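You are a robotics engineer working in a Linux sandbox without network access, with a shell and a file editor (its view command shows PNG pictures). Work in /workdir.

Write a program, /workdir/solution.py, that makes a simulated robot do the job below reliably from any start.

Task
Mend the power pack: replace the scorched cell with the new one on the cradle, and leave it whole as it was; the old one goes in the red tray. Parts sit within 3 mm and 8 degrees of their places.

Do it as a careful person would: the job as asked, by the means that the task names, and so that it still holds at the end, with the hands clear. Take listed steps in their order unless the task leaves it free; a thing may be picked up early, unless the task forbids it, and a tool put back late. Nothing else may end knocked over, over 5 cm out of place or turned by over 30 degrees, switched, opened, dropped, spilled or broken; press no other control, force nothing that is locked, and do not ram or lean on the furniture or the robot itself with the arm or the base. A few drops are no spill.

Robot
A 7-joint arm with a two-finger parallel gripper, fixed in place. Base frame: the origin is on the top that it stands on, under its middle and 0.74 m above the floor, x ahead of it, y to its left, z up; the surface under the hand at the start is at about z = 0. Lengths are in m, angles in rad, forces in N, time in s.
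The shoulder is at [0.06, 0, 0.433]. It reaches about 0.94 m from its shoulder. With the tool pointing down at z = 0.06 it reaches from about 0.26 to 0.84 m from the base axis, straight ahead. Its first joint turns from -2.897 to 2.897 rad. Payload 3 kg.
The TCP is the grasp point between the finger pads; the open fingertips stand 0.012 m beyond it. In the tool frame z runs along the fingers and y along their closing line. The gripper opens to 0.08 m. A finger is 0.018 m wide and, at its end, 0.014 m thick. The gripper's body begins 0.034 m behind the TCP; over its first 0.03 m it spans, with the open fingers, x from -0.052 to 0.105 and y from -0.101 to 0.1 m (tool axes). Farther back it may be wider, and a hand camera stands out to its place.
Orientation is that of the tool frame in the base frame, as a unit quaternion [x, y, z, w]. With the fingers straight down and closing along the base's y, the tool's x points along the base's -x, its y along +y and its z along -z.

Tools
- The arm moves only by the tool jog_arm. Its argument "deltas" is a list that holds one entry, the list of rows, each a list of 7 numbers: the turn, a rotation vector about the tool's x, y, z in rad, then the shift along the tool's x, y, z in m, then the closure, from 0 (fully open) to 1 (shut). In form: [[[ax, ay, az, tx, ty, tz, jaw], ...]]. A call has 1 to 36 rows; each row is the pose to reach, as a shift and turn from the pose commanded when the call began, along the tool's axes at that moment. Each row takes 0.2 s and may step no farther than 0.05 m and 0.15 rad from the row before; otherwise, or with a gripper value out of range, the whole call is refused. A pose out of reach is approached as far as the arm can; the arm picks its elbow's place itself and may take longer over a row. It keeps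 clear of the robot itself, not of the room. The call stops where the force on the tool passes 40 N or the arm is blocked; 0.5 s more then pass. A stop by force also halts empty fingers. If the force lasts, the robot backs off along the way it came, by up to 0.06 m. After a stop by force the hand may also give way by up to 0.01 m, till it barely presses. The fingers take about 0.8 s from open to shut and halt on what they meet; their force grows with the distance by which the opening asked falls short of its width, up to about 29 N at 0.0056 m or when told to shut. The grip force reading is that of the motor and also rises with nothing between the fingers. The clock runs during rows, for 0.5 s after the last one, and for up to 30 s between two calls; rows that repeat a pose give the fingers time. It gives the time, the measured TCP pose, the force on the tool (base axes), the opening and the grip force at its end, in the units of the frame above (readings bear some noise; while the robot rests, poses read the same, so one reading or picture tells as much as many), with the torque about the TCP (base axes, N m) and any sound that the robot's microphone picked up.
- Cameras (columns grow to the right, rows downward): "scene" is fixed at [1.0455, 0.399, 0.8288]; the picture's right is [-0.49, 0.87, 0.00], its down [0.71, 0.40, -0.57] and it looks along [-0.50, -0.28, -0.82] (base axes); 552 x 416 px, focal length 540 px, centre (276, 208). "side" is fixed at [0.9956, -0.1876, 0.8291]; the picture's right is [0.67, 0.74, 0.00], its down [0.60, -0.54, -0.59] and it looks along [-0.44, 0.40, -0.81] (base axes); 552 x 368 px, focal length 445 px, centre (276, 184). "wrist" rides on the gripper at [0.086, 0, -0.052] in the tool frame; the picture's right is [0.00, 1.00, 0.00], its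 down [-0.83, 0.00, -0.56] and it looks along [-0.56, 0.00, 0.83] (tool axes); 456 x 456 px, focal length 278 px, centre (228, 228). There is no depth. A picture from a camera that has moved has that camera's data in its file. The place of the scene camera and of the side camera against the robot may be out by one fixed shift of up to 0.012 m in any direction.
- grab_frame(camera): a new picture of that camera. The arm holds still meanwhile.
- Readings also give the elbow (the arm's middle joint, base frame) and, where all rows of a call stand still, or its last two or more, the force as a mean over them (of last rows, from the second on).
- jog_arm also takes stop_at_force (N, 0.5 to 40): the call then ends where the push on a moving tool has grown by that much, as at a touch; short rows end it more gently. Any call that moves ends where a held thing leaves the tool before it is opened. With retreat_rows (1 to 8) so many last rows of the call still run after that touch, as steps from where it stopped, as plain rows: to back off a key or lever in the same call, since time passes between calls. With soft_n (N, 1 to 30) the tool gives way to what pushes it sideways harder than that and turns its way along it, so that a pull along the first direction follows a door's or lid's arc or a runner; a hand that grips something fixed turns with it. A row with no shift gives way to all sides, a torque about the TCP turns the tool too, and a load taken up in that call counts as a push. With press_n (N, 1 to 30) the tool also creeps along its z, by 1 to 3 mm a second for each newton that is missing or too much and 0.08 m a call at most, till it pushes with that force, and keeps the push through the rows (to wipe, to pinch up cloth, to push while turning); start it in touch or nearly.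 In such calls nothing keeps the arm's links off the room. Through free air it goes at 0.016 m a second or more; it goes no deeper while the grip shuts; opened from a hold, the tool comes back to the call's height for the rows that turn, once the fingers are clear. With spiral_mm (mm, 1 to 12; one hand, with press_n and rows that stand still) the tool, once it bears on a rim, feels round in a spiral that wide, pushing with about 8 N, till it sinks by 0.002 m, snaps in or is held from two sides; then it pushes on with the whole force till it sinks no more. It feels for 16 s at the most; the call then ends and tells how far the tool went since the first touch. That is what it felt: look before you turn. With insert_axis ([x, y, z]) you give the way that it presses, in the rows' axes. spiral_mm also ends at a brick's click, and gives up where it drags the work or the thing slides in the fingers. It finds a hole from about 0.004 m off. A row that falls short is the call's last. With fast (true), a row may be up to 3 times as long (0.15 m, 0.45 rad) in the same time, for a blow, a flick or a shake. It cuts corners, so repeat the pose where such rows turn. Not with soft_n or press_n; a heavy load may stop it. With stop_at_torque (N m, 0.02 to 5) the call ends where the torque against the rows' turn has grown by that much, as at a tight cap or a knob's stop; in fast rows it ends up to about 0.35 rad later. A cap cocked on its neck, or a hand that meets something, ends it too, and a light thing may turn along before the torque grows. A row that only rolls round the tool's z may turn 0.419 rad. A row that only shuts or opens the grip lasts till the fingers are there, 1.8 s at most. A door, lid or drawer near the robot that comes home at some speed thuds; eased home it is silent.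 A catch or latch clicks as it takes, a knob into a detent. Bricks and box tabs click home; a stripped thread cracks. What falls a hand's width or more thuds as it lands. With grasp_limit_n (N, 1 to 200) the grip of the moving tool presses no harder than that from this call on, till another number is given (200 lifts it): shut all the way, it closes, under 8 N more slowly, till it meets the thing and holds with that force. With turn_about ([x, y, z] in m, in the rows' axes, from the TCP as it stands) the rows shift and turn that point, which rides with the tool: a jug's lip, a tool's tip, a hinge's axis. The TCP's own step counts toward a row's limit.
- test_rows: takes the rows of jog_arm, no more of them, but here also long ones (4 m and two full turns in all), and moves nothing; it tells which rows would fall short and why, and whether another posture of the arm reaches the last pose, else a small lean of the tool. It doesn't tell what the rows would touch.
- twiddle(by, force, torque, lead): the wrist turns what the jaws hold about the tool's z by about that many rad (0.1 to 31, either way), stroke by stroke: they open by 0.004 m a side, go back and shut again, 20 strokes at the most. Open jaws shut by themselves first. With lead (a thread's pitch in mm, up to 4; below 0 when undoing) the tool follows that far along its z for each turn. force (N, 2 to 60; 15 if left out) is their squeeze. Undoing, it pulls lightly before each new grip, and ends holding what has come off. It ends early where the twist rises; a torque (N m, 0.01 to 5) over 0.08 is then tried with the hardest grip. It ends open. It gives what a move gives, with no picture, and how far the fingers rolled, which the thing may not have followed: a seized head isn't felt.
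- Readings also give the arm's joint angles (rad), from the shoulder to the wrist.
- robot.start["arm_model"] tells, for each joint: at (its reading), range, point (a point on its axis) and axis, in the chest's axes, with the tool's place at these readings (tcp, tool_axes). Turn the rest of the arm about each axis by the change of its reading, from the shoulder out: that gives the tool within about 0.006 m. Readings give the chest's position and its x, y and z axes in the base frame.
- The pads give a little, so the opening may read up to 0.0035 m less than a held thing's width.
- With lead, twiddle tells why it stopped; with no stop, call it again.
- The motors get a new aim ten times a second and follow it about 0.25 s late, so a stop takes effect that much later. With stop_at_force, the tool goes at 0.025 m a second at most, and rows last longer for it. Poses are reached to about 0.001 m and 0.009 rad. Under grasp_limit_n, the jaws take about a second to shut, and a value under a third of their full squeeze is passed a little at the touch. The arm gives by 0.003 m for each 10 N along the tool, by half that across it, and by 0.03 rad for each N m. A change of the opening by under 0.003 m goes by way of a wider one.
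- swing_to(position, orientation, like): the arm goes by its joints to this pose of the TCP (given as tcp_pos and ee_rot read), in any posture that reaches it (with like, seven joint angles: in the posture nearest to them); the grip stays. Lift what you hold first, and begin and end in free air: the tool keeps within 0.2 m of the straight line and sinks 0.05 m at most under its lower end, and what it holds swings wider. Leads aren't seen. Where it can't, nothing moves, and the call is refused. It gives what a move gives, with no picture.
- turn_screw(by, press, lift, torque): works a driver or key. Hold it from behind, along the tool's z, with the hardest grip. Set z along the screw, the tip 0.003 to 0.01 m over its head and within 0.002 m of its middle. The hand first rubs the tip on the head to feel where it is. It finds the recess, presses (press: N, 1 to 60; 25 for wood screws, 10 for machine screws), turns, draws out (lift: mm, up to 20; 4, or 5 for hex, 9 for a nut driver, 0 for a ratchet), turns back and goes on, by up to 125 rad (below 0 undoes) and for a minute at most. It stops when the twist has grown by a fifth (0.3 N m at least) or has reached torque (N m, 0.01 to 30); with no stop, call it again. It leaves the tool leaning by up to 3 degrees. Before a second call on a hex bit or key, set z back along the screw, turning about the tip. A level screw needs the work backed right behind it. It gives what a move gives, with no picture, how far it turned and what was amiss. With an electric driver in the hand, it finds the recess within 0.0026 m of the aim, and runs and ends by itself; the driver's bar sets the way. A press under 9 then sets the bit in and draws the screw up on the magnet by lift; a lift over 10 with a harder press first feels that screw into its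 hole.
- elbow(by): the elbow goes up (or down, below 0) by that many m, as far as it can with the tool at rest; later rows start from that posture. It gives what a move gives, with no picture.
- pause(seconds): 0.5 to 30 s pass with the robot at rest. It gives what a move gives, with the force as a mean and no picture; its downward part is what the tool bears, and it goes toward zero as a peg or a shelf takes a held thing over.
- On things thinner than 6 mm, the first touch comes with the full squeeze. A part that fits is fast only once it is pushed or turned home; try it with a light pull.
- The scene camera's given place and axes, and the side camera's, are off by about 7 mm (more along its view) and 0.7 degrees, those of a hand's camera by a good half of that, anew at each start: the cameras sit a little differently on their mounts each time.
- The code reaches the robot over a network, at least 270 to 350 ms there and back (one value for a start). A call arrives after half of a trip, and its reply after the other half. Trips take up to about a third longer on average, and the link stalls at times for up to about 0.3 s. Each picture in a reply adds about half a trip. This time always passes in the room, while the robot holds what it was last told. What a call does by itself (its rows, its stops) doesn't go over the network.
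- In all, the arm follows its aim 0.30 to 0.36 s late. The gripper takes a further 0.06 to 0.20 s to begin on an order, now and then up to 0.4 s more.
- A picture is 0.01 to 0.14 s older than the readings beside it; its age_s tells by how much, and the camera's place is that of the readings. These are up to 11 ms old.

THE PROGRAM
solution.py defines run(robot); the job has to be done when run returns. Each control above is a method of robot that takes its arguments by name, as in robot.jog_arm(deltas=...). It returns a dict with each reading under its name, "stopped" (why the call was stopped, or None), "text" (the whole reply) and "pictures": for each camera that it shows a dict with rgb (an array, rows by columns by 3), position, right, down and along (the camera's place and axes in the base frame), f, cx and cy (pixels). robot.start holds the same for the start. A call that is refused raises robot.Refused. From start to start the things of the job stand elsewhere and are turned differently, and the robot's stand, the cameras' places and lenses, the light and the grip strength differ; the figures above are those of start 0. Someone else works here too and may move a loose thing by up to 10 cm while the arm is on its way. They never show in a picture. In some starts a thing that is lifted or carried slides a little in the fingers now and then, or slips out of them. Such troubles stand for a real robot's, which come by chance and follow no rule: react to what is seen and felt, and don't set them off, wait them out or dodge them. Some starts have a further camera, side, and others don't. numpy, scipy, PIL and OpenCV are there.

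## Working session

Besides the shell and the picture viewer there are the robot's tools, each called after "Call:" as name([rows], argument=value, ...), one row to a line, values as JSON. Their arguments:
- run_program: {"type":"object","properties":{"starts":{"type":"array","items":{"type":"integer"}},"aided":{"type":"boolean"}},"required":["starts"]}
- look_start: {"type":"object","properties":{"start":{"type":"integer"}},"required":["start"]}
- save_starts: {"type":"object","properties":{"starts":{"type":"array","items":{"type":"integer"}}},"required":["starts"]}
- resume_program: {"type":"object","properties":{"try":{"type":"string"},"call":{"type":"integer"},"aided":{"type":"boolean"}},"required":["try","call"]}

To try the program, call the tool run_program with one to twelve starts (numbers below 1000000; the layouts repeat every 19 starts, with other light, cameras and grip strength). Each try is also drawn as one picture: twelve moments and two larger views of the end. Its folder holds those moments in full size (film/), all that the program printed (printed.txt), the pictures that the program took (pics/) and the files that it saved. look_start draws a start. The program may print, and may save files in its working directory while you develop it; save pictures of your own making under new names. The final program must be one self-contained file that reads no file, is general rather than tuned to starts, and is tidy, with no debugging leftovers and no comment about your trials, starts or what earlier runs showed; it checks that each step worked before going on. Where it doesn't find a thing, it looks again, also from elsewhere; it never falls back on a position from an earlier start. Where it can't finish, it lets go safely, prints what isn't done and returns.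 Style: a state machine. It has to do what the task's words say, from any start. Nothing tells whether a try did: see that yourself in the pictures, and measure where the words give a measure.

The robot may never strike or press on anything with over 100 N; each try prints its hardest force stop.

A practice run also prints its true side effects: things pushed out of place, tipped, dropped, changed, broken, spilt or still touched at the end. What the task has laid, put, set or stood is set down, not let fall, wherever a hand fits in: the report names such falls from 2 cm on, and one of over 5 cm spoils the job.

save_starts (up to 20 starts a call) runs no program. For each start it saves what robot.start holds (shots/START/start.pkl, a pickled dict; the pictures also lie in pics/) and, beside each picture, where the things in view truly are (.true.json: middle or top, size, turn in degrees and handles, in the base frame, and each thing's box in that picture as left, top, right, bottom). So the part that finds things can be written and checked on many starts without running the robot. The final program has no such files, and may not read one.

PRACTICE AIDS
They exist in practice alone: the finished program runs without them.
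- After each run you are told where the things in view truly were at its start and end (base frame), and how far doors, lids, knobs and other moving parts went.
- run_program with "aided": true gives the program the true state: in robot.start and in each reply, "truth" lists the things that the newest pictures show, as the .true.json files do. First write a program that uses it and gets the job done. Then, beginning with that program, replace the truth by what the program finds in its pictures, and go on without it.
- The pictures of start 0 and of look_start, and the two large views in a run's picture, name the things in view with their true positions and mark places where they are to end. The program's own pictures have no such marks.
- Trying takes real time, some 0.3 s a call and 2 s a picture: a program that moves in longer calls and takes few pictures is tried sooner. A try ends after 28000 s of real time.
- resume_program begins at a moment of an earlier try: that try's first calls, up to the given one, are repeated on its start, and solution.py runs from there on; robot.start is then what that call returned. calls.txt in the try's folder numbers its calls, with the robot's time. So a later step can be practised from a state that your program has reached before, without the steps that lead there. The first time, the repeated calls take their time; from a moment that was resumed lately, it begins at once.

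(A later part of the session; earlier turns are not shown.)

```bash
cd /workdir; cat src/a_head.py src/b_models.py
```

```text
"""Mend the power pack: open it, swap the scorched cell for the new one, and close it again.

The hand camera finds each part by fitting a wire model of it to the edges in the pictures, on the
table and again between the fingers. A state machine works through a list of moves (part, goal).

Poses are 4 x 4 matrices. A part's frame has its origin in the part's middle, x along the pack and z
up; a cell's x points to its red end. The pack's frame lies on the table under the pack's middle.
"""
import contextlib
import itertools
import math
from collections import namedtuple

import cv2
import numpy as np
from numpy.linalg import inv, norm
from scipy.optimize import least_squares
from scipy.spatial.transform import Rotation


# ---------------------------------------------------------------------------------------- geometry

def pose(x=0.0, y=0.0, z=0.0, roll=0.0, pitch=0.0, yaw=0.0):
    """A shift, and a turn given as a rotation vector."""
    matrix = np.eye(4)
    matrix[:3, :3] = cv2.Rodrigues(np.array([roll, pitch, yaw], float))[0]
    matrix[:3, 3] = x, y, z
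    return matrix


def frame_of(origin, axes):
    """The pose with this origin and these x, y and z axes."""
    return pose(*origin, *Rotation.from_matrix(np.transpose(axes)).as_rotvec())


def vector(matrix):
    """The six numbers that pose() makes this matrix from."""
    return np.r_[matrix[:3, 3], Rotation.from_matrix(matrix[:3, :3]).as_rotvec()]


def apply(matrix, points):
    return np.asarray(points) @ matrix[:3, :3].T + matrix[:3, 3]


def raised(matrix, by):
    return pose(z=by) @ matrix


def at_height(matrix, z):
    return raised(matrix, z - matrix[2, 3])


def heading(matrix):
    """The direction of a frame's x axis on the table."""
    return math.atan2(matrix[1, 0], matrix[0, 0])


def bank(matrix):
    """How far a frame is rolled about its x axis."""
    return math.atan2(matrix[2, 1], matrix[2, 2])


def level(matrix):
    """The upright frame with the same place and heading."""
    return pose(*matrix[:3, 3], yaw=heading(matrix))


def wrap(angle):
    return (angle + math.pi) % (2 * math.pi) - math.pi


def blend(start, end, share):
    """The pose that lies this share of the straight way from start to end."""
    return start @ pose(*share * vector(inv(start) @ end))


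def corners(low, high):
    return np.array(list(itertools.product(*zip(low, high))))


def lattice(low, high, step):
    """Points that fill a box, its faces included."""
    spans = [np.linspace(a, b, math.ceil((b - a) / step) + 1) for a, b in zip(low, high)]
    return np.stack(np.meshgrid(*spans, indexing='ij'), -1).reshape(-1, 3)


def ramp(value, zero, one):
    return np.clip((value - zero) / (one - zero), 0, 1)


X_AXIS = np.array([1.0, 0, 0])
DOWN = pose(roll=math.pi)       # the tool in the frame of an upright part that it holds
HALF_TURN = pose(yaw=math.pi)


# ------------------------------------------------------------------------------------- wire models

# How much a pixel looks like a material, from its log brightness and its log red-to-blue and
# green-to-magenta ratios, all three less those of the table.
MATERIALS = {
    'table': lambda light, warm, green: (ramp(warm, -0.075, -0.045) * ramp(warm, 0.22, 0.15)
                                         * ramp(abs(green), 0.07, 0.04) * ramp(light, -1.4, -1.1)),
    'black': lambda light, warm, green: (ramp(light, -0.55, -0.9) * ramp(abs(warm + 0.2), 0.4, 0.25)
                                         * ramp(abs(green), 0.25, 0.15)),
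    'steel': lambda light, warm, green: (ramp(warm, -0.05, -0.12) * ramp(warm, -0.4, -0.3)
                                         * ramp(light, -1.1, -0.7) * ramp(abs(green), 0.2, 0.1)),
    'cream': lambda light, warm, green: (ramp(warm, -0.03, -0.08) * ramp(warm, -0.21, -0.16)
                                         * ramp(light, -0.8, -0.4)),
    'blue': lambda light, warm, green: ramp(warm, -0.45, -0.7) * ramp(green, -0.25, -0.15),
    'green': lambda light, warm, green: ramp(green, 0.12, 0.3),
    'purple': lambda light, warm, green: ramp(green, -0.14, -0.24) * ramp(warm, 0.0, -0.2),
    'red': lambda light, warm, green: ramp(green, -0.15, -0.28) * ramp(warm, 0.2, 0.45),
    'any': lambda light, warm, green: np.ones_like(light),
}

Box = namedtuple('Box', 'low high material')
EDGE = np.dtype([('point', 'f8', 3), ('span', 'f8', 3), ('faces', 'f8', (2, 3)), ('crease', '?'),
                 ('material', 'U6')])


def box(x, y, z, material='any'):
    """A box from its ranges in mm; a single number is a half width about zero."""
    ranges = np.array([(-r, r) if np.isscalar(r) else sorted(r) for r in (x, y, z)]) / 1000
    return Box(ranges[:, 0], ranges[:, 1], material)


def box_edges(solid, others):
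    """Samples on a box's edges, but not where another box of the same material goes on flush."""
    unit, edges = np.eye(3), []
    for axis, sides in itertools.product(range(3), itertools.product((-1, 1), repeat=2)):
        faces = [side * unit[(axis + 1 + i) % 3] for i, side in enumerate(sides)]
        corner = np.where(faces[0] + faces[1] > 0, solid.high, solid.low)
        length = solid.high[axis] - solid.low[axis]
        count = int(min(length / 0.0025, 12 + length / 0.008))
        for step in range(count):
            point = corner + unit[axis] * length * (0.05 + 0.9 * (step + 0.5) / count)
            beside = point + 1e-4 * np.outer((1, -1), faces[0] - faces[1])
            if not any(((beside > o.low) & (beside < o.high)).all(1).any()
                       for o in others if o.material == solid.material):
                edges.append((point, unit[axis] * length / count, faces, solid.material != 'black',
                              solid.material))
    return edges


def outward(angle):
    return np.array([0, math.cos(angle), math.sin(angle)])


def rod_edges(start, end, radius, material):
    """Samples on the outline of a rod along x, from sizes in mm."""
    half = math.pi / 24
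    return [((x * X_AXIS + radius * outward(angle)) / 1000, 0.003 * X_AXIS,
             (outward(angle - half), outward(angle + half)), False, material)
            for angle in np.arange(24) * 2 * half
            for x in np.linspace(start + 2, end - 2, round((end - start) / 3.3))]


def ring_edges(x, radius, kind):
    """Samples on a circle round x, from sizes in mm: a rod's rounded end, a band on it, or a disc."""
    edges, cap = [], math.copysign(1, x) * X_AXIS
    for angle in np.arange(24) * math.pi / 12:
        out = outward(angle)
        faces = {'end': (out, cap), 'band': (out, out), 'disc': (cap, cap)}[kind]
        edges.append(((x * X_AXIS + radius * out) / 1000, radius * math.pi / 12000 * np.cross(X_AXIS, out),
                      faces, kind != 'end', 'any'))
    return edges


def placed(frame, edges):
    turn = frame[:3, :3].T
    return [(apply(frame, point), span @ turn, np.array(faces) @ turn, *rest)
            for point, span, faces, *rest in edges]


class Shape:
    """Edge samples to look for in a picture, and the boxes that hide what lies behind them."""

    def __init__(self, boxes, edges=(), cores=()):
        self.boxes = [*boxes, *cores]
        self.edges = np.array([e for b in boxes for e in box_edges(b, boxes)] + list(edges), EDGE)
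        self.low = self.edges['point'].min(0)
        self.high = self.edges['point'].max(0)
        self.hull = list(boxes) or [Box(self.low, self.high, 'any')]
        self.corners = corners(self.low, self.high)

    def buries(self, points, depth):
        """Which points lie at least this deep inside it."""
        return np.any([((points > b.low + depth) & (points < b.high - depth)).all(1) for b in self.boxes], 0)


def hidden(eye, points, boxes):
    """Which points a box hides from the eye."""
    result = np.zeros(len(points), bool)
    ray = points - eye + 1e-12
    for solid in boxes:
        first, second = (solid.low + 2e-4 - eye) / ray, (solid.high - 2e-4 - eye) / ray
        enter, leave = np.minimum(first, second).max(1), np.maximum(first, second).min(1)
        result |= (enter < leave) & (enter < 1) & (leave > 0)
    return result


def finger_boxes(opening):
    """The fingers in the tool's frame."""
    half = opening * 500
    return [b for side in (-1, 1) for b in (
        box(11, (side * (half + 0.5), side * (half + 18)), (-13, 13)),
        box(11, (side * (half + 7), side * (half + 30)), (-28, -4)),
        box(17, (side * (half + 3), side * (half + 36)), (-50, -24)))]


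def cell_shape(wrapper):
    rings = ((-32.7, 9.4, 'end'), (30.9, 9.4, 'end'), (20, 9.4, 'band'), (30.5, 9.4, 'band'),
             (-33.2, 7, 'disc'), (32.4, 4.1, 'disc'))
    return Shape([], rod_edges(-32, 20, 9.4, wrapper) + rod_edges(20, 30.5, 9.4, 'red')
                 + [edge for ring in rings for edge in ring_edges(*ring)], cores=[box((-32, 30), 6.3, 6.3)])


def board_boxes(floor):
    """The green board with its connector, chips and solder pads, lying at this height in mm."""
    top = floor + 1.8
    return [box(55, 8, (floor, top), 'green'), box(13, 7, (top, floor + 10), 'black'),
            *[box((end * near, end * far), half, (top, top + height), material)
              for end in (-1, 1) for near, far, half, height, material in (
                  (22, 30, 4, 1.2, 'black'), (37.2, 43.2, 4, 1.2, 'black'), (47.6, 53.6, 5, 0.5, 'any'))]]


HOLDER_BOXES = [box(185, 37.5, (0, 12), 'steel'), box(166, 24, (12, 15), 'black'),
                box((160, 180), 15, (15, 20), 'blue'), box((-160, -180), 15, (15, 20), 'blue')]
SCREW_HEADS = [edge for x in (-0.172, 0.172)
               for edge in placed(pose(x, pitch=-math.pi / 2), ring_edges(24.5, 5, 'disc'))]
HOLDER = Shape(HOLDER_BOXES, SCREW_HEADS)
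CLOSED_PACK = Shape(HOLDER_BOXES + [box(151, 20, (15, 49), 'black')], SCREW_HEADS)
COVER = Shape([box(151, 20, 17, 'black')])
CLIP = Shape([box(9, 14.5, (10.3, 11.5), 'steel'), box(9, (13.3, 14.5), (-11.5, 10.3), 'steel'),
              box(9, (-13.3, -14.5), (-11.5, 10.3), 'steel')])
BARE_RETAINER = Shape([box(147, 12.25, 4.5, 'cream')] + [
    box((end * 56, end * 58), (side * 3, side * 10.5), (4.5, 8)) for end in (-1, 1) for side in (-1, 1)])
RETAINER = Shape(BARE_RETAINER.boxes + board_boxes(4.5))
BOARD = Shape(board_boxes(-5))
BAYS = Shape([box(149, 10, (15, 33))])
STAND = Shape([box((-225, 132), (-140, 220), (75, 100))])      # the plate that the arm stands on
TRAY = Shape([box(70, 60, (0, 22), 'red')])
NEW_CELL, OLD_CELL = cell_shape('purple'), cell_shape('any')
```

```bash
cd /workdir; cat src/c_vision.py src/d_arm.py
```

```text
# ------------------------------------------------------------------------------------------ vision

RANDOM = np.random.default_rng(0)
HAND_CAMERA = pose(0.0864, 0, -0.052, pitch=-0.5973) @ pose(yaw=math.pi / 2)    # in the tool's frame


class Camera:
    """What is learnt about a camera: how it sits on its mount, and the table's colour in it."""

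    def __init__(self):
        self.mount = np.eye(4)
        self.table = None

    def table_tone(self, tone, relearn):
        """The table is the warmest of the common pale colours; its brightness drifts with exposure."""
        pixels = tone[::3, ::3].reshape(-1, 3)
        pixels = pixels[pixels[:, 0] > 4.1]
        if relearn or self.table is None:
            pale = pixels[abs(pixels[:, 2] - 0.05) < 0.07]
            tints = np.arange(-0.2, 0.6, 0.01)
            counts = (abs(pale[:, 1, None] - tints) < 0.025).sum(0)
            tint = max(t for i, t in enumerate(tints)
                       if counts[i] >= max(counts[max(0, i - 5):i + 6].max(), 0.25 * counts.max()))
            near = pale[abs(pale[:, 1] - tint) < 0.03]
            self.table = np.median(near, 0) if len(near) else np.array([4.9, 0.2, 0.05])
        near = pixels[(abs(pixels[:, 1:] - self.table[1:]) < 0.04).all(1)]
        if len(near) > 1000:
            self.table[0] = np.median(near[:, 0])
        return self.table


class View:
    """One picture. With an opening it is the hand camera's, and the fingers hide a part of it."""

    def __init__(self, picture, camera, opening=None, relearn=False):
        self.camera, self.opening = camera, opening
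        self.given = frame_of(picture['position'], [picture[axis] for axis in ('right', 'down', 'along')])
        self.tool = self.given @ inv(HAND_CAMERA)
        self.focal, self.centre = picture['f'], np.array([picture['cx'], picture['cy']]) - 0.5
        rgb = cv2.GaussianBlur(np.asarray(picture['rgb'], 'f4'), (0, 0), 0.7)
        opponents = np.array([[1 / 3, 1, -0.5], [1 / 3, 0, 1], [1 / 3, -1, -0.5]], 'f4')
        self.contrast = rgb @ opponents * np.float32([1, 1.5, 1.5])
        tone = np.log(rgb + 6) @ opponents
        self.tone = (tone - camera.table_tone(tone, relearn)).astype('f4')
        self.size = np.array(rgb.shape[1::-1])
        self.likenesses = {}

    @property
    def eye(self):
        return self.given @ self.camera.mount

    def likeness(self, material):
        if material not in self.likenesses:
            self.likenesses[material] = MATERIALS[material](*cv2.split(self.tone))
        return self.likenesses[material]

    def clutter(self, gap):
        """Where there is more than plain table: another colour or a sharp edge, with small gaps filled in."""
        light = self.contrast[..., 0]
        edges = ramp(cv2.morphologyEx(light, cv2.MORPH_GRADIENT, np.ones((3, 3))) / (light + 40), 0.12, 0.18)
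        return cv2.morphologyEx(np.maximum(1 - self.likeness('table'), edges), cv2.MORPH_CLOSE, np.ones((gap, gap)))

    def project(self, points, eye=None):
        local = apply(inv(self.eye if eye is None else eye), points)
        return local[..., :2] / np.maximum(local[..., 2:], 1e-4) * self.focal + self.centre

    def shows(self, points):
        """Which points lie in the picture and not behind a finger."""
        pixels = self.project(points)
        inside = ((pixels > 3) & (pixels < self.size - 4)).all(1)
        if self.opening is not None:
            to_tool = inv(self.tool)
            inside[inside] = ~hidden((to_tool @ self.eye)[:3, 3], apply(to_tool, points[inside]),
                                     finger_boxes(self.opening))
        return inside

    def read(self, image, points):
        """An image's values at points in the room; NaN where the picture doesn't show them."""
        column, row = np.clip(self.project(points).round(), 0, self.size - 1).astype(int).T
        return np.where(self.shows(points), image[row, column], np.nan)


def sample(image, pixels):
    flat = pixels.reshape(len(pixels), -1, 2).astype('f4')
    values = cv2.remap(image, flat, None, cv2.INTER_LINEAR, borderMode=cv2.BORDER_REPLICATE)
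    return values.reshape(pixels.shape[:-1] + image.shape[2:])


def visible_edges(view, shape, place, blockers):
    eye = (inv(place) @ view.eye)[:3, 3]
    rays = eye - shape.edges['point']
    facing = np.einsum('nfk,nk->nf', shape.edges['faces'], rays) > 0
    edges = shape.edges[(facing[:, 0] != facing[:, 1]) | (facing.all(1) & shape.edges['crease'])]
    points = apply(place, edges['point'])
    clear = view.shows(points) & ~hidden(eye, edges['point'], shape.boxes)
    for other, where in blockers:
        to_other = inv(where)
        clear &= ~hidden((to_other @ view.eye)[:3, 3], apply(to_other, points), other.boxes)
    return edges[clear]


def edge_candidates(view, edges, pixels, normals, reach, keep=8):
    """The strongest steps of colour on lines across the edges: their offsets and weights."""
    offsets = np.arange(-reach - 1.5, reach + 1.6, 0.5)
    lines = pixels[:, None] + offsets[:, None] * normals[:, None]
    sideways = np.linspace(-2, 2, 5)[:, None] * (normals[:, ::-1] * (1, -1))[:, None]
    profile = sample(view.contrast, lines[:, :, None] + sideways[:, None]).mean(2)
    step = norm(profile[:, 4:] - profile[:, :-4], axis=2)
    before, middle, after = step[:, :-2], step[:, 1:-1], step[:, 2:]
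    strength = middle / (profile[:, 3:-3, 0] + 40)
    weights = ramp(strength, 0.02, 0.06) * strength / (strength + 0.06)
    weights *= (middle > before) & (middle >= after)
    for material in np.unique(edges['material']):
        rows = edges['material'] == material
        inward = lines[rows, 3:-3] - 2 * normals[rows, None]
        weights[rows] *= 0.35 + 0.65 * sample(view.likeness(material), inward)
    peaks = offsets[3:-3] + 0.25 * (before - after) / np.minimum(before - 2 * middle + after, -1e-6)
    best = np.argsort(-weights, 1)[:, :keep]
    return np.take_along_axis(peaks, best, 1), np.take_along_axis(weights, best, 1)


def best_offset(slopes, peaks, weights, shares):
    """Anneal a swarm of corrections towards the one that lays the most samples on edges."""
    swarm = RANDOM.uniform(-1, 1, (5000, slopes.shape[1])).astype('f4')
    swarm[0] = 0
    travel = norm(slopes, axis=1)
    reach = math.ceil(abs(peaks[weights > 0]).max(initial=0)) + 4
    offsets = np.arange(-reach, reach + 0.1, 0.5, dtype='f4')
    for scale in (1 / 8, 1 / 14, 1 / 24, 1 / 40):
        slack = np.maximum(travel * scale, 1.0)[:, None, None]
        fits = (weights[:, None] * np.exp(-0.5 * ((offsets[:, None] - peaks[:, None]) / slack) ** 2))
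        fits = (fits.max(2) * shares[:, None]).astype('f4')
        columns = np.clip(swarm @ slopes.T.astype('f4') * 2 + 2 * reach + 0.5, 0, 4 * reach).astype(int)
        scores = fits[np.arange(len(fits)), columns].sum(1) - 0.3 * (swarm ** 2).sum(1)
        elite = swarm[np.argsort(-scores)[:40]]
        kin = np.repeat(elite, 40, 0) + RANDOM.normal(0, 1.2 * scale, (1600, slopes.shape[1]))
        kin[np.arange(0, 1600, 4), RANDOM.integers(0, slopes.shape[1], 400)] = RANDOM.uniform(-1, 1, 400)
        swarm = np.vstack([elite, kin]).astype('f4')
    return elite[0].astype(float)


Fit = namedtuple('Fit', 'pose support mount')


def align(views, shape, guess, spread, blockers=(), axes=None):
    """Move a shape from the guess until its edges lie on those in the views.

    spread limits the shift and turn along the axes (the shape's own if none are given); six more
    numbers free the camera's mount as well. support is the share of the edges that were found.
    """
    spread = np.r_[spread, np.zeros(12 - len(spread))]
    basis = np.diag(spread)[spread > 0]
    axes = guess if axes is None else axes
    state, support = np.zeros(len(basis)), 0.0

    def arrange(values):
        shift = values @ basis
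        return axes @ pose(*shift[:6]) @ inv(axes) @ guess, pose(*shift[6:])

    for wide in (True, False, False):
        place, mount = arrange(state)
        nudged = [arrange(state + 0.01 * unit) for unit in np.eye(len(basis))]
        found = []
        for view in views:
            edges = visible_edges(view, shape, place, blockers)
            if not len(edges):
                continue

            def draw(points, where=place, seat=mount):
                return view.project(apply(where, points), view.eye @ seat)

            pixels = draw(edges['point'])
            spans = (draw(edges['point'] + 0.01 * edges['span']) - pixels) * 100
            lengths = norm(spans, axis=1) + 1e-9
            normals = spans[:, ::-1] * (1, -1) / lengths[:, None]
            outward = draw(edges['point'] + 1e-4 * edges['faces'].sum(1)) - pixels
            normals[(outward * normals).sum(1) < 0] *= -1
            slopes = np.column_stack([((draw(edges['point'], *other) - pixels) * normals).sum(1) * 100
                                      for other in nudged])
            reach = int(np.clip(1.2 * norm(slopes, axis=1).max(), 5, 70)) if wide else 5
            found.append((slopes, *edge_candidates(view, edges, pixels, normals, reach),
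                          np.minimum(lengths / 6, 1)))
        if sum(len(f[0]) for f in found) < 10:
            return Fit(guess, 0.0, np.eye(4))
        slopes, peaks, weights, shares = (np.concatenate(column) for column in zip(*found))
        step = best_offset(slopes, peaks, weights, shares) if wide else np.zeros(len(basis))
        rows = np.arange(len(peaks))
        for slack in (2.0, 1.5, 1.0, 1.0, 1.0):
            pull = weights * np.exp(-0.5 * ((peaks - (slopes @ step)[:, None]) / slack) ** 2)
            match = pull.argmax(1)
            weighted = slopes.T * pull[rows, match] * shares
            step = np.linalg.solve(weighted @ slopes + np.eye(len(step)),
                                   weighted @ peaks[rows, match] - state)
        state = state + step
        support = shares @ ramp(pull[rows, match], 0.1, 0.4) / shares.sum()
    place, mount = arrange(state)
    return Fit(place, support, mount)


class Ground:
    """A square map of the table, about a frame's origin and along its axes."""

    def __init__(self, frame, reach, step):
        self.frame, self.step = at_height(level(frame), 0), step
        self.half = round(reach / step)
        ticks = np.arange(-self.half, self.half + 1) * step
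        self.shape = len(ticks), len(ticks)
        x, y = np.meshgrid(ticks, ticks)
        self.points = apply(self.frame, np.c_[x.ravel(), y.ravel(), np.zeros(x.size)])

    def evidence(self, views, material, height):
        """How much each place at this height looks like the material, on average over the views."""
        layers = np.array([v.read(v.likeness(material), self.points + (0, 0, height)) for v in views])
        return (np.nansum(layers, 0) / np.maximum(np.isfinite(layers).sum(0), 1)).reshape(self.shape)

    def covered(self, views, gap):
        """How surely each place is hidden by something in all the views that show it."""
        layers = np.array([v.read(v.clutter(gap), self.points + (0, 0, 0.006)) for v in views])
        return np.nan_to_num(np.fmin.reduce(layers) * (np.isfinite(layers).sum(0) > 1)).reshape(self.shape)

    def cells(self, points):
        cells = apply(inv(self.frame), points)[:, :2] / self.step + self.half
        return np.clip(cells.round(), 0, 2 * self.half).astype(int).T

    def lookup(self, layer, points):
        column, row = self.cells(points)
        return layer[row, column]

    def rectangles(self, inside, outside, size, gap, count=1):
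        """The best (score, pose) of rectangles filled with one map and ringed, past a gap, by another."""
        def sums(image, length, width):
            kernel = tuple(2 * round(side / self.step / 2) + 1 for side in (length, width))
            return cv2.boxFilter(image, -1, kernel, normalize=False), kernel[0] * kernel[1]

        length, width = size
        rim = 2 * gap + max(0.016, 3 * self.step)
        best, turns = np.zeros(self.shape, 'f4'), np.zeros(self.shape)
        for turn in np.arange(0, 180, np.clip(30 * width / length, 3, 15)):
            rotate = cv2.getRotationMatrix2D((self.half, self.half), turn, 1)
            core, area = sums(cv2.warpAffine(inside.astype('f4'), rotate, self.shape), length, width)
            around = cv2.warpAffine(outside.astype('f4'), rotate, self.shape)
            inner, inner_area = sums(around, length + 2 * gap, width + 2 * gap)
            outer, outer_area = sums(around, length + rim, width + rim)
            score = core / area * (outer - inner) / (outer_area - inner_area)
            score = cv2.warpAffine(score, cv2.invertAffineTransform(rotate), self.shape)
            turns[score > best] = math.radians(turn)
            best = np.maximum(best, score)
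        results = []
        for _ in range(count):
            row, column = np.unravel_index(best.argmax(), self.shape)
            spot = pose((column - self.half) * self.step, (row - self.half) * self.step,
                        yaw=turns[row, column])
            results.append((float(best[row, column]), self.frame @ spot))
            cv2.circle(best, (int(column), int(row)), round(max(width, length / 3) / self.step), 0, -1)
        return results


# --------------------------------------------------------------------------------------------- arm

SHOULDER = np.array([0.06, 0.0])
FULL_OPENING = 0.08
PLAIN_POSTURE = np.array([0, -0.25, 0, 2.5, 0, 0.89, 0])      # joint angles, with the hand high and down


class Trouble(Exception):
    """Something is not where, or not as, it was believed to be."""


class Failure(Exception):
    """The job cannot be finished."""


def radius(place):
    return norm(place[:2, 3] - SHOULDER)


def azimuth(place):
    return math.atan2(*(place[:2, 3] - SHOULDER)[::-1])


def tilt(matrix):
    """The angle between a frame's z axis and the vertical, up or down."""
    return math.acos(min(abs(matrix[2, 2]), 1))


def split(tool):
    """A tool pose as place, lean, and the heading that the last joint reaches without wrapping round."""
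    hinge = np.cross((0, 0, -1), tool[:3, 2])
    lean = hinge / max(norm(hinge), 1e-9) * math.acos(np.clip(-tool[2, 2], -1, 1))
    middle = azimuth(tool) + 1.25 * math.pi
    return np.r_[tool[:3, 3], lean[:2], middle + wrap(heading(pose(0, 0, 0, *-lean) @ tool) - middle)]


def join(values):
    return pose(*values[:5]) @ pose(yaw=values[5]) @ DOWN


def wrist_turn(tool):
    """How far the last joint stands from the middle of its range, in the plain posture."""
    return split(tool)[5] - azimuth(tool) - 1.25 * math.pi


def wrist_allows(tool):
    """Whether the hand may be turned so. Near the base, a wide turn would roll the forearm over."""
    return -2.76 < wrist_turn(tool) < np.interp(radius(tool), (0.3, 0.5), (0.6, 2.76))


def slack(tool):
    """How far the elbow and the wrist stand from their limits, in metres at the hand."""
    lean = math.asin(tool[:2, 2] @ (tool[:2, 3] - SHOULDER) / radius(tool))
    out = radius(tool) - 0.207 * math.sin(lean) - 0.088 * math.cos(lean)
    down = 0.433 - tool[2, 3] + 0.207 * tool[2, 2] + 0.088 * math.sin(lean)
    span = math.hypot(out, down)
    forearm = math.atan2(out, down) - math.acos(min((span ** 2 + 0.0476) / (0.786 * span), 1)) - 0.212
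    return min(span - 0.212, 0.714 - span, 0.2 * (forearm - lean + 0.576), out)


def within_reach(tool):
    """The pose itself, or the nearest one farther out or in that the arm reaches."""
    away = np.array([math.cos(azimuth(tool)), math.sin(azimuth(tool))])
    shifted = (pose(*shift * away) @ tool for shift in sorted(np.arange(-40, 41) * 0.005, key=abs))
    return next((place for place in shifted if slack(place) > 0), tool)


def line(start, end, step=0.04):
    """Tool poses in short steps from start, which is left out, to end."""
    first, last = split(start), split(end)
    count = math.ceil(max(norm((last - first)[:3]) / step, norm((last - first)[3:]) / 0.13, 1))
    return [join(values) for values in np.linspace(first, last, count + 1)[1:]]


def hand_points(opening):
    """Points on the underside of the hand, its camera and its fingers, in the tool's frame."""
    half = opening / 2
    solids = [((-0.035, -0.09, -0.034), (0.035, 0.09, -0.034)),
              ((-0.052, -0.101, -0.043), (0.052, 0.101, -0.043)),
              ((-0.052, -0.101, -0.1), (-0.052, 0.101, -0.07)),
              ((0.04, -0.05, -0.034), (0.105, 0.05, -0.034)),
              ((-0.06, -0.06, -0.16), (0.06, 0.06, -0.16)),
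              ((-0.011, half + 0.03, -0.012), (0.011, half + 0.03, -0.012)),
              ((-0.009, half, 0.012), (0.009, half + 0.014, 0.012))]
    points = np.vstack([lattice(low, high, 0.012) for low, high in solids])
    return np.unique(np.vstack([points, points * (1, -1, 1)]), axis=0)


class Arm:
    """The robot's calls in terms of tool poses, all in the frame that the hand camera reports."""

    def __init__(self, robot):
        self.robot, self.camera = robot, Camera()
        self.offsets = []           # the camera's account of the tool's place less the readings'
        self.sounds = ''
        self.opening = FULL_OPENING if robot.start['width'] > 0.075 else robot.start['width']
        self.note(robot.start)
        self.aim = self.tool
        self.first_view = self.view(robot.start['pictures']['wrist'])

    def note(self, reply):
        self.reading, self.width = np.array(reply['tcp_pos']), reply['width']
        self.tool = pose(*self.reading + (np.mean(self.offsets, 0) if self.offsets else 0))
        self.tool[:3, :3] = Rotation.from_quat(reply['ee_rot']).as_matrix()
        self.joints, self.stopped = np.array(reply['joint angles']), reply['stopped']
        self.sounds += str(reply.get('heard') or '')

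    def view(self, picture, relearn=False):
        view = View(picture, self.camera, self.width, relearn)
        self.offsets.append(view.tool[:3, 3] - self.reading)
        self.tool = view.tool
        return view

    def look(self, relearn=False):
        return self.view(self.robot.grab_frame(camera='wrist')['pictures']['wrist'], relearn)

    def rows(self, path):
        closure = 1 - self.opening / FULL_OPENING
        steps = [vector(inv(self.aim) @ place).tolist() for place in path]
        return [[step[3:] + step[:3] + [closure] for step in steps]]

    def follow(self, path, **options):
        """Run through the poses. True if the run ended early."""
        for first in range(0, len(path), 20):
            part = line(self.aim, path[first], 0.045) + path[first + 1:first + 20]
            self.note(self.robot.jog_arm(deltas=self.rows(part), **options))
            miss = vector(inv(part[-1]) @ self.tool)
            miss = max(norm(miss[:3]), 0.13 * norm(miss[3:]))
            self.aim = self.tool if self.stopped or miss > 0.004 else blend(part[-1], self.tool, 0.3)
            if 'left the tool' in (self.stopped or ''):
                raise Trouble('the part left the fingers')
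            if self.stopped or miss > 0.025:
                return True
        return False

    def travel(self, path, roughly=False):
        """Run through free air, and come to rest at the last pose, or roughly: as near as the arm gets."""
        if self.follow(path + path[-1:]) and (self.stopped or not roughly):
            raise Trouble('the arm did not get through')

    def rise(self, by):
        self.follow(line(self.aim, within_reach(raised(self.aim, by)), 0.02))

    def tool_at(self, joints):
        """The tool's pose at these joint angles."""
        model, tool = self.robot.start['arm_model'], pose(*self.robot.start['chest position'])
        for angle, at, point, axis in zip(joints, model['at'], model['point'], model['axis']):
            tool = tool @ pose(*point, *np.multiply(axis, angle - at)) @ inv(pose(*point))
        return tool @ frame_of(model['tcp'], model['tool_axes'])

    def bent(self, wanted, point):
        """Joint angles near the wanted ones that have the tool about upright and near a point."""
        def errors(joints):
            tool = self.tool_at(joints)
            return np.r_[(tool[:3, 3] - point) * (4, 4, 12), 1.5 * tool[:2, 2], joints - wanted]

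        low, high = np.transpose(self.robot.start['arm_model']['range']) + [[0.03], [-0.03]]
        return least_squares(errors, np.clip(wanted, low, high), bounds=(low, high), ftol=1e-3).x

    def untwist(self, towards):
        """If the arm is far from its plain posture, lead its joints back, high and towards a free place."""
        upper_arm, forearm, wrist = self.joints[2::2]
        if abs(upper_arm) < 1.2 and abs(forearm) < 1.5 and abs(wrist + wrist_turn(self.tool) + 0.8) < 2.5:
            return
        if self.aim[2, 3] < 0.1:
            self.rise(0.12 - self.aim[2, 3])
        start, here, home = self.joints, self.reading, PLAIN_POSTURE + azimuth(towards) * np.eye(7)[0]
        way = self.tool_at(home)[:3, 3] - here
        for share in np.linspace(0, 1, 9)[1:]:
            joints = self.bent(start + (home - start) * share, here + way * (share, share, min(2 * share, 1)))
            tool = self.tool_at(joints)
            with contextlib.suppress(self.robot.Refused):
                self.note(self.robot.swing_to(position=tool[:3, 3].tolist(), like=joints.tolist(),
                                              orientation=Rotation.from_matrix(tool[:3, :3]).as_quat().tolist()))
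                self.aim = self.tool
                if self.stopped:
                    raise Trouble('the arm was stopped in its swing')

    def feel(self, goal, force, step=0.01):
        """Go slowly and straight towards the goal. True if it met something on the way."""
        return self.follow(line(self.aim, goal, step), stop_at_force=force)

    def settle(self, goal, within, tries=4):
        """Close in on a nearby pose until the tool is within so many metres of it, and square."""
        for _ in range(tries):
            miss = vector(inv(goal) @ self.tool)
            if abs(miss * (1, 1, 0.3, 0.03, 0.06, 0.12)).max() < within or self.feel(goal, 8):
                break

    def set_fingers(self, opening, **options):
        self.opening = opening
        self.follow([self.aim] * 3, **options)

    def reaches(self, *goals):
        """Whether the arm gets to these poses, one after the other."""
        if not all(wrist_allows(goal) and slack(goal) > 0 for goal in goals):
            return False
        if all(slack(goal) > 0.015 and radius(goal) > 0.33 and tilt(goal) < 0.35 for goal in goals):
            return True
        way = [within_reach(tool) for tool in line(self.aim, raised(goals[0], 0.05), 0.2)]
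        try:
            reply = self.robot.test_rows(deltas=self.rows([*way[len(way) // 2::4], *goals]))
        except self.robot.Refused:
            return False
        return not reply.get('would fall short')
```

```bash
cd /workdir; cat src/e_bench.py
```

```text
# ------------------------------------------------------------------------------------------- bench

class Thing:
    """Something on the bench, and where it was last seen."""

    def __init__(self, name, shape, place=None):
        self.name, self.shape, self.place = name, shape, place


# How each kind of part is handled. It is gripped across its y, where the fingers read its width, with
# the TCP over its middle by rise. faces are the ways in which it can lie, the best first. It goes
# into its seat in stages, pausing at the given heights.
Kind = namedtuple('Kind', 'name shape material width rise faces stages snaps')
UPRIGHT, ON_END, UPSIDE_DOWN = np.eye(4), pose(pitch=-math.pi / 2), pose(pitch=math.pi)
BAR_FACES = (UPRIGHT, pose(roll=math.pi / 2), DOWN)
CLIP_FACES = (UPRIGHT, ON_END, ON_END @ pose(yaw=math.pi / 2), UPSIDE_DOWN)
KINDS = {kind.name: kind for kind in (
    Kind('cover', COVER, 'black', 0.0396, 0.006, BAR_FACES, (0.007,), True),
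    Kind('clip', CLIP, 'steel', 0.0285, 0.0075, CLIP_FACES, (0.024, 0.012, 0.006), True),
    Kind('board', BOARD, 'green', 0.0155, 0.0075, BAR_FACES, (0.007,), False),
    Kind('retainer', RETAINER, 'cream', 0.0233, 0.0083, BAR_FACES, (0.009,), False),
    Kind('new cell', NEW_CELL, 'purple', 0.0174, 0.0075, (UPRIGHT,), (0.02,), False),
    Kind('scorched cell', OLD_CELL, 'red', 0.0174, 0.0075, (UPRIGHT,), (), False))}
ROOM = 0.018                # how much wider than a part the fingers open
LEANS = (-0.42, 0.85)       # how far the hand can pitch with its fingertips on the table


class Part(Thing):
    """A thing that the hand moves. seat is its pose in the pack, spot its first choice on the table."""

    def __init__(self, name, seat, spot, at='seat'):
        self.kind = KINDS[name]
        super().__init__(name, self.kind.shape, seat)
        self.seat, self.spot = seat, spot
        self.at = at                # 'seat', 'aside', 'tray', or None if it is in no proper place
        self.face = UPRIGHT         # the way in which it lies
        self.held = None            # its pose in the tool's frame while it is held
        self.poor_holds = []        # such poses that were tried in vain
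        self.leads = []             # places to look at if it is not known just how it lies
        self.is_cell, self.is_bar = name.endswith('cell'), self.kind.faces is BAR_FACES

    def points(self):
        return lattice(self.shape.low, self.shape.high, 0.012)

    def extent(self, lying):
        """The low and the high corner of the room that it takes up when it is turned this way."""
        turned = apply(lying, self.shape.corners)
        return turned.min(0), turned.max(0)

    def resting(self, frame, face):
        """Its pose when it lies on this face on the table, with a frame's place and heading."""
        return at_height(level(frame), -self.extent(face)[0][2]) @ face

    def ways_to_lie(self):
        """Pairs of a face and a turn near it: a bar may lie propped up askew, a small part at any heading."""
        if self.is_bar:
            return [(pose(roll=round(step / 3) * math.pi / 2), pose(roll=step * math.pi / 6)) for step in range(12)]
        turns = np.radians(range(0, 360, 180 if self.is_cell else 30))
        return [(face, pose(yaw=turn) @ face) for face in self.kind.faces for turn in turns]

    def waist(self, lying):
        """The corners of the boxes that make up its middle, when it is turned this way."""
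        return apply(lying, np.vstack([corners(b.low, b.high) for b in self.shape.hull if b.low[0] < 0 < b.high[0]]))

    def span(self, face):
        """What the fingers read when they hold it across the y of this face."""
        return self.kind.width if abs(face[1, 1]) > 0.5 else np.ptp(self.waist(face)[:, 1]) - 0.0004

    @property
    def width(self):
        return self.span(self.face)

    def laying(self, held):
        """The best face that the hand can lay it on with this hold: rank, face, and the turn to let go in.

        The turn may fall short of the face by as much as the part will then topple by itself.
        """
        for rank, face in enumerate(self.kind.faces):
            for variant in (face, HALF_TURN @ face @ HALF_TURN):
                up = held[:3, :3] @ variant[2, :3]
                needed = math.atan2(up[0], -up[2])
                pitch = np.clip(needed, *LEANS)
                if math.hypot(needed - pitch, up[1]) < 0.45:
                    turn = DOWN @ pose(pitch=pitch) @ pose(0, 0, 0, *vector(held)[3:])
                    return rank, variant, pose(yaw=-heading(turn @ inv(variant))) @ turn
        turn = DOWN @ pose(0, 0, 0, *vector(held)[3:])
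        return len(self.kind.faces), turn, turn

    def tipping(self, place):
        """How a fingertip on its upper left edge rolls a bar over: the tool's way, and the bar's new pose."""
        frame = at_height(level(place), 0)
        _, edge, top = self.waist(inv(frame) @ place).max(0)
        lap = 0.003 + 0.125 * top
        way = [(edge - lap + (top + 0.001) * math.sin(angle), top * math.cos(angle) + 0.002 * math.sin(angle))
               for angle in np.linspace(0, 1.3, 16)]
        way += [(way[-1][0] + clear, way[-1][1]) for clear in (0.003, 0.006, 0.01, 0.016)]
        hinge = frame @ pose(0, edge)
        return ([frame @ pose(0, y - self.kind.width / 2 - ROOM / 2, z + 0.012) @ DOWN for y, z in way],
                hinge @ pose(roll=-math.pi / 2) @ inv(hinge) @ place)


class Bench:
    """The pack's surroundings: where the table is bare, and what the hand has to keep clear of."""

    def __init__(self, pack, views):
        self.pack, self.things = pack, []
        self.ground = ground = Ground(pack, 0.6, 0.01)
        self.bare = ground.evidence(views, 'table', 0) > 0.5
        strip = lattice((-0.2, 0.1, 0), (0.1, 0.3, 0), 0.01)
        room = {side: ground.lookup(self.bare, apply(pack, strip * (1, side, 1))).mean()
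                for side in (-1, 1)}
        self.side = max(room, key=room.get)
        self.tall = self.carve(views)
        free_side = self.side * apply(inv(pack), ground.points)[:, 1] > -0.06
        under_arm = norm(ground.points[:, :2] - SHOULDER, axis=1) < 0.22
        self.tall[(free_side | under_arm).reshape(ground.shape)] = 0

    def carve(self, views):
        """Bounds on the height of things: the air is free where a view sees the table through it."""
        heights = np.full(len(self.ground.points), 0.3, 'f4')
        for view in views:
            flat = sum(view.likeness(material) for material in ('table', 'red', 'blue', 'purple'))
            flat = cv2.erode(cv2.medianBlur(flat, 5), np.ones((3, 3)))
            for height in np.arange(0, 0.3, 0.01):
                free = view.read(flat, self.ground.points + (0, 0, height)) > 0.6
                heights[free] = np.minimum(heights[free], height)
        return cv2.morphologyEx(heights.reshape(self.ground.shape), cv2.MORPH_CLOSE, np.ones((3, 3)))

    def admit(self, tool, opening):
        """Take note that the hand has room at this pose."""
        points = apply(tool, hand_points(opening))
        column, row = self.ground.cells(points)
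        bounds = np.full(self.tall.shape, 1, 'f4')
        np.minimum.at(bounds, (row, column), np.maximum(points[:, 2] - 0.007, 0))
        self.tall = np.minimum(self.tall, cv2.erode(bounds, np.ones((3, 3))))

    def tops(self, points, margin, skip=()):
        """The height of whatever stands within a margin of each point."""
        tops = self.ground.lookup(self.tall, points).astype(float)
        for thing in self.things:
            if thing in skip or thing.place is None:
                continue
            upright = at_height(level(thing.place), 0)
            local = apply(inv(upright), points)[:, :2]
            for solid in thing.shape.hull:
                box_corners = apply(inv(upright) @ thing.place, corners(solid.low, solid.high))
                low, high = box_corners.min(0), box_corners.max(0)
                over = ((local > low[:2] - margin) & (local < high[:2] + margin)).all(1)
                tops[over] = np.maximum(tops[over], high[2])
        return tops

    def depths(self, tools, body, margin, skip=(), floor=0.0):
        """How far points that ride with the tool reach into things, at each of the tool's poses."""
        points = np.vstack([apply(tool, body) for tool in tools])
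        tops = self.tops(points, margin, skip)
        depths = np.where(tops > max(floor, 0), tops, floor) - points[:, 2]
        return depths.reshape(len(tools), -1).max(1)

    def lifts(self, tools, opening, load=None):
        """How much higher each tool pose has to be for the hand and its load to pass freely."""
        body = hand_points(opening)
        if load:
            body = np.vstack([body, apply(load.held, load.points())])
        return np.maximum(self.depths(tools, body, 0.012, [load], 0.014) + 0.006, 0)

    def cleared(self, tool, opening, load=None):
        """The nearest pose over this one that is free and in reach."""
        for _ in range(2):
            tool = within_reach(raised(tool, self.lifts([tool], opening, load)[0]))
        return tool

    def aside(self, tool, x):
        """The tool moved, without turning, to this x on the pack's free side."""
        moved = tool.copy()
        moved[:2, 3] = apply(self.pack, (x, self.side * 0.06, 0))[:2]
        return moved

    def route(self, start, goal, opening, load=None):
        """The lowest free way, direct or by the free side, that rises and sinks only once."""
        here, there = (apply(inv(self.pack), end[:3, 3])[0] for end in (start, goal))
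        turn = [self.aside(start, there), self.aside(goal, there)]
        ways = []
        for detour in ([], turn, [self.aside(start, here), *turn]):
            if not all(wrist_allows(stop) and slack(stop) > 0 for stop in detour):
                continue
            stops = [start, *detour, goal]
            path = [start] + [within_reach(tool) for leg in zip(stops, stops[1:])
                              for tool in line(*leg, 0.02 if load else 0.04)]
            needs = np.array([tool[2, 3] for tool in path]) + self.lifts(path, opening, load)
            needs = np.max([needs, np.r_[needs[1:], 0], np.r_[0, needs[:-1]]], 0)
            heights = np.minimum(np.maximum.accumulate(needs), np.maximum.accumulate(needs[::-1])[::-1])
            ways.append((heights.max() + 0.001 * len(path), [*map(at_height, path, heights)]))
        path = min(ways, key=lambda way: way[0])[1]
        stops = [start, *map(within_reach, [path[0], *path, path[-1]]), goal]
        return [tool for leg in zip(stops, stops[1:]) for tool in line(*leg, 0.045)]

    def is_free(self, part, place, margin):
        """Whether the table is bare under a part at this place, and for a margin round it."""
        frame = at_height(level(place @ inv(part.face)), 0)
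        outline = apply(inv(frame) @ place, part.shape.corners)[:, :2]
        points = apply(frame, lattice((*outline.min(0) - margin, 0), (*outline.max(0) + margin, 0), 0.01))
        return self.ground.lookup(self.bare, points).mean() > 0.97 and not self.tops(points, 0, [part]).any()

    def rolls(self, part, place, margin):
        """The ways with room to roll a fallen bar towards upright: the tool's poses, and the bar's new one."""
        hand, rolls = hand_points(part.kind.width + ROOM), []
        for flip, turn in itertools.product((UPRIGHT, HALF_TURN), repeat=2):
            way, tipped = part.tipping(place @ flip)
            ends = [way[0] @ turn, way[-1] @ turn]
            if (tipped[2, 2] > place[2, 2] + 0.5 and all(wrist_allows(end) and slack(end) > 0.005 for end in ends)
                    and self.is_free(part, tipped, margin) and self.depths(ends, hand, margin / 2, [part], -1).max() < 0):
                rolls.append(([tool @ turn for tool in way], tipped @ flip))
        return sorted(rolls, key=lambda roll: abs(wrist_turn(roll[0][0]) + 0.8))

    def spots(self, part, lying, shun):
        """Poses on the free side for a part turned this way: the best first, those that crowd a place last."""
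        low, high = part.extent(lying)
        shunned = apply(inv(self.pack), shun[:3, 3])[:2] * (1, self.side)
        for x, y, _ in sorted(lattice((-0.24, 0.06, 0), (0.16, 0.3, 0), 0.01), key=lambda point: (
                (abs(point[:2] - shunned) < high[:2] + 0.065).all(), norm(point[:2] - part.spot))):
            yield self.pack @ pose(x, self.side * y, -low[2]) @ lying
```

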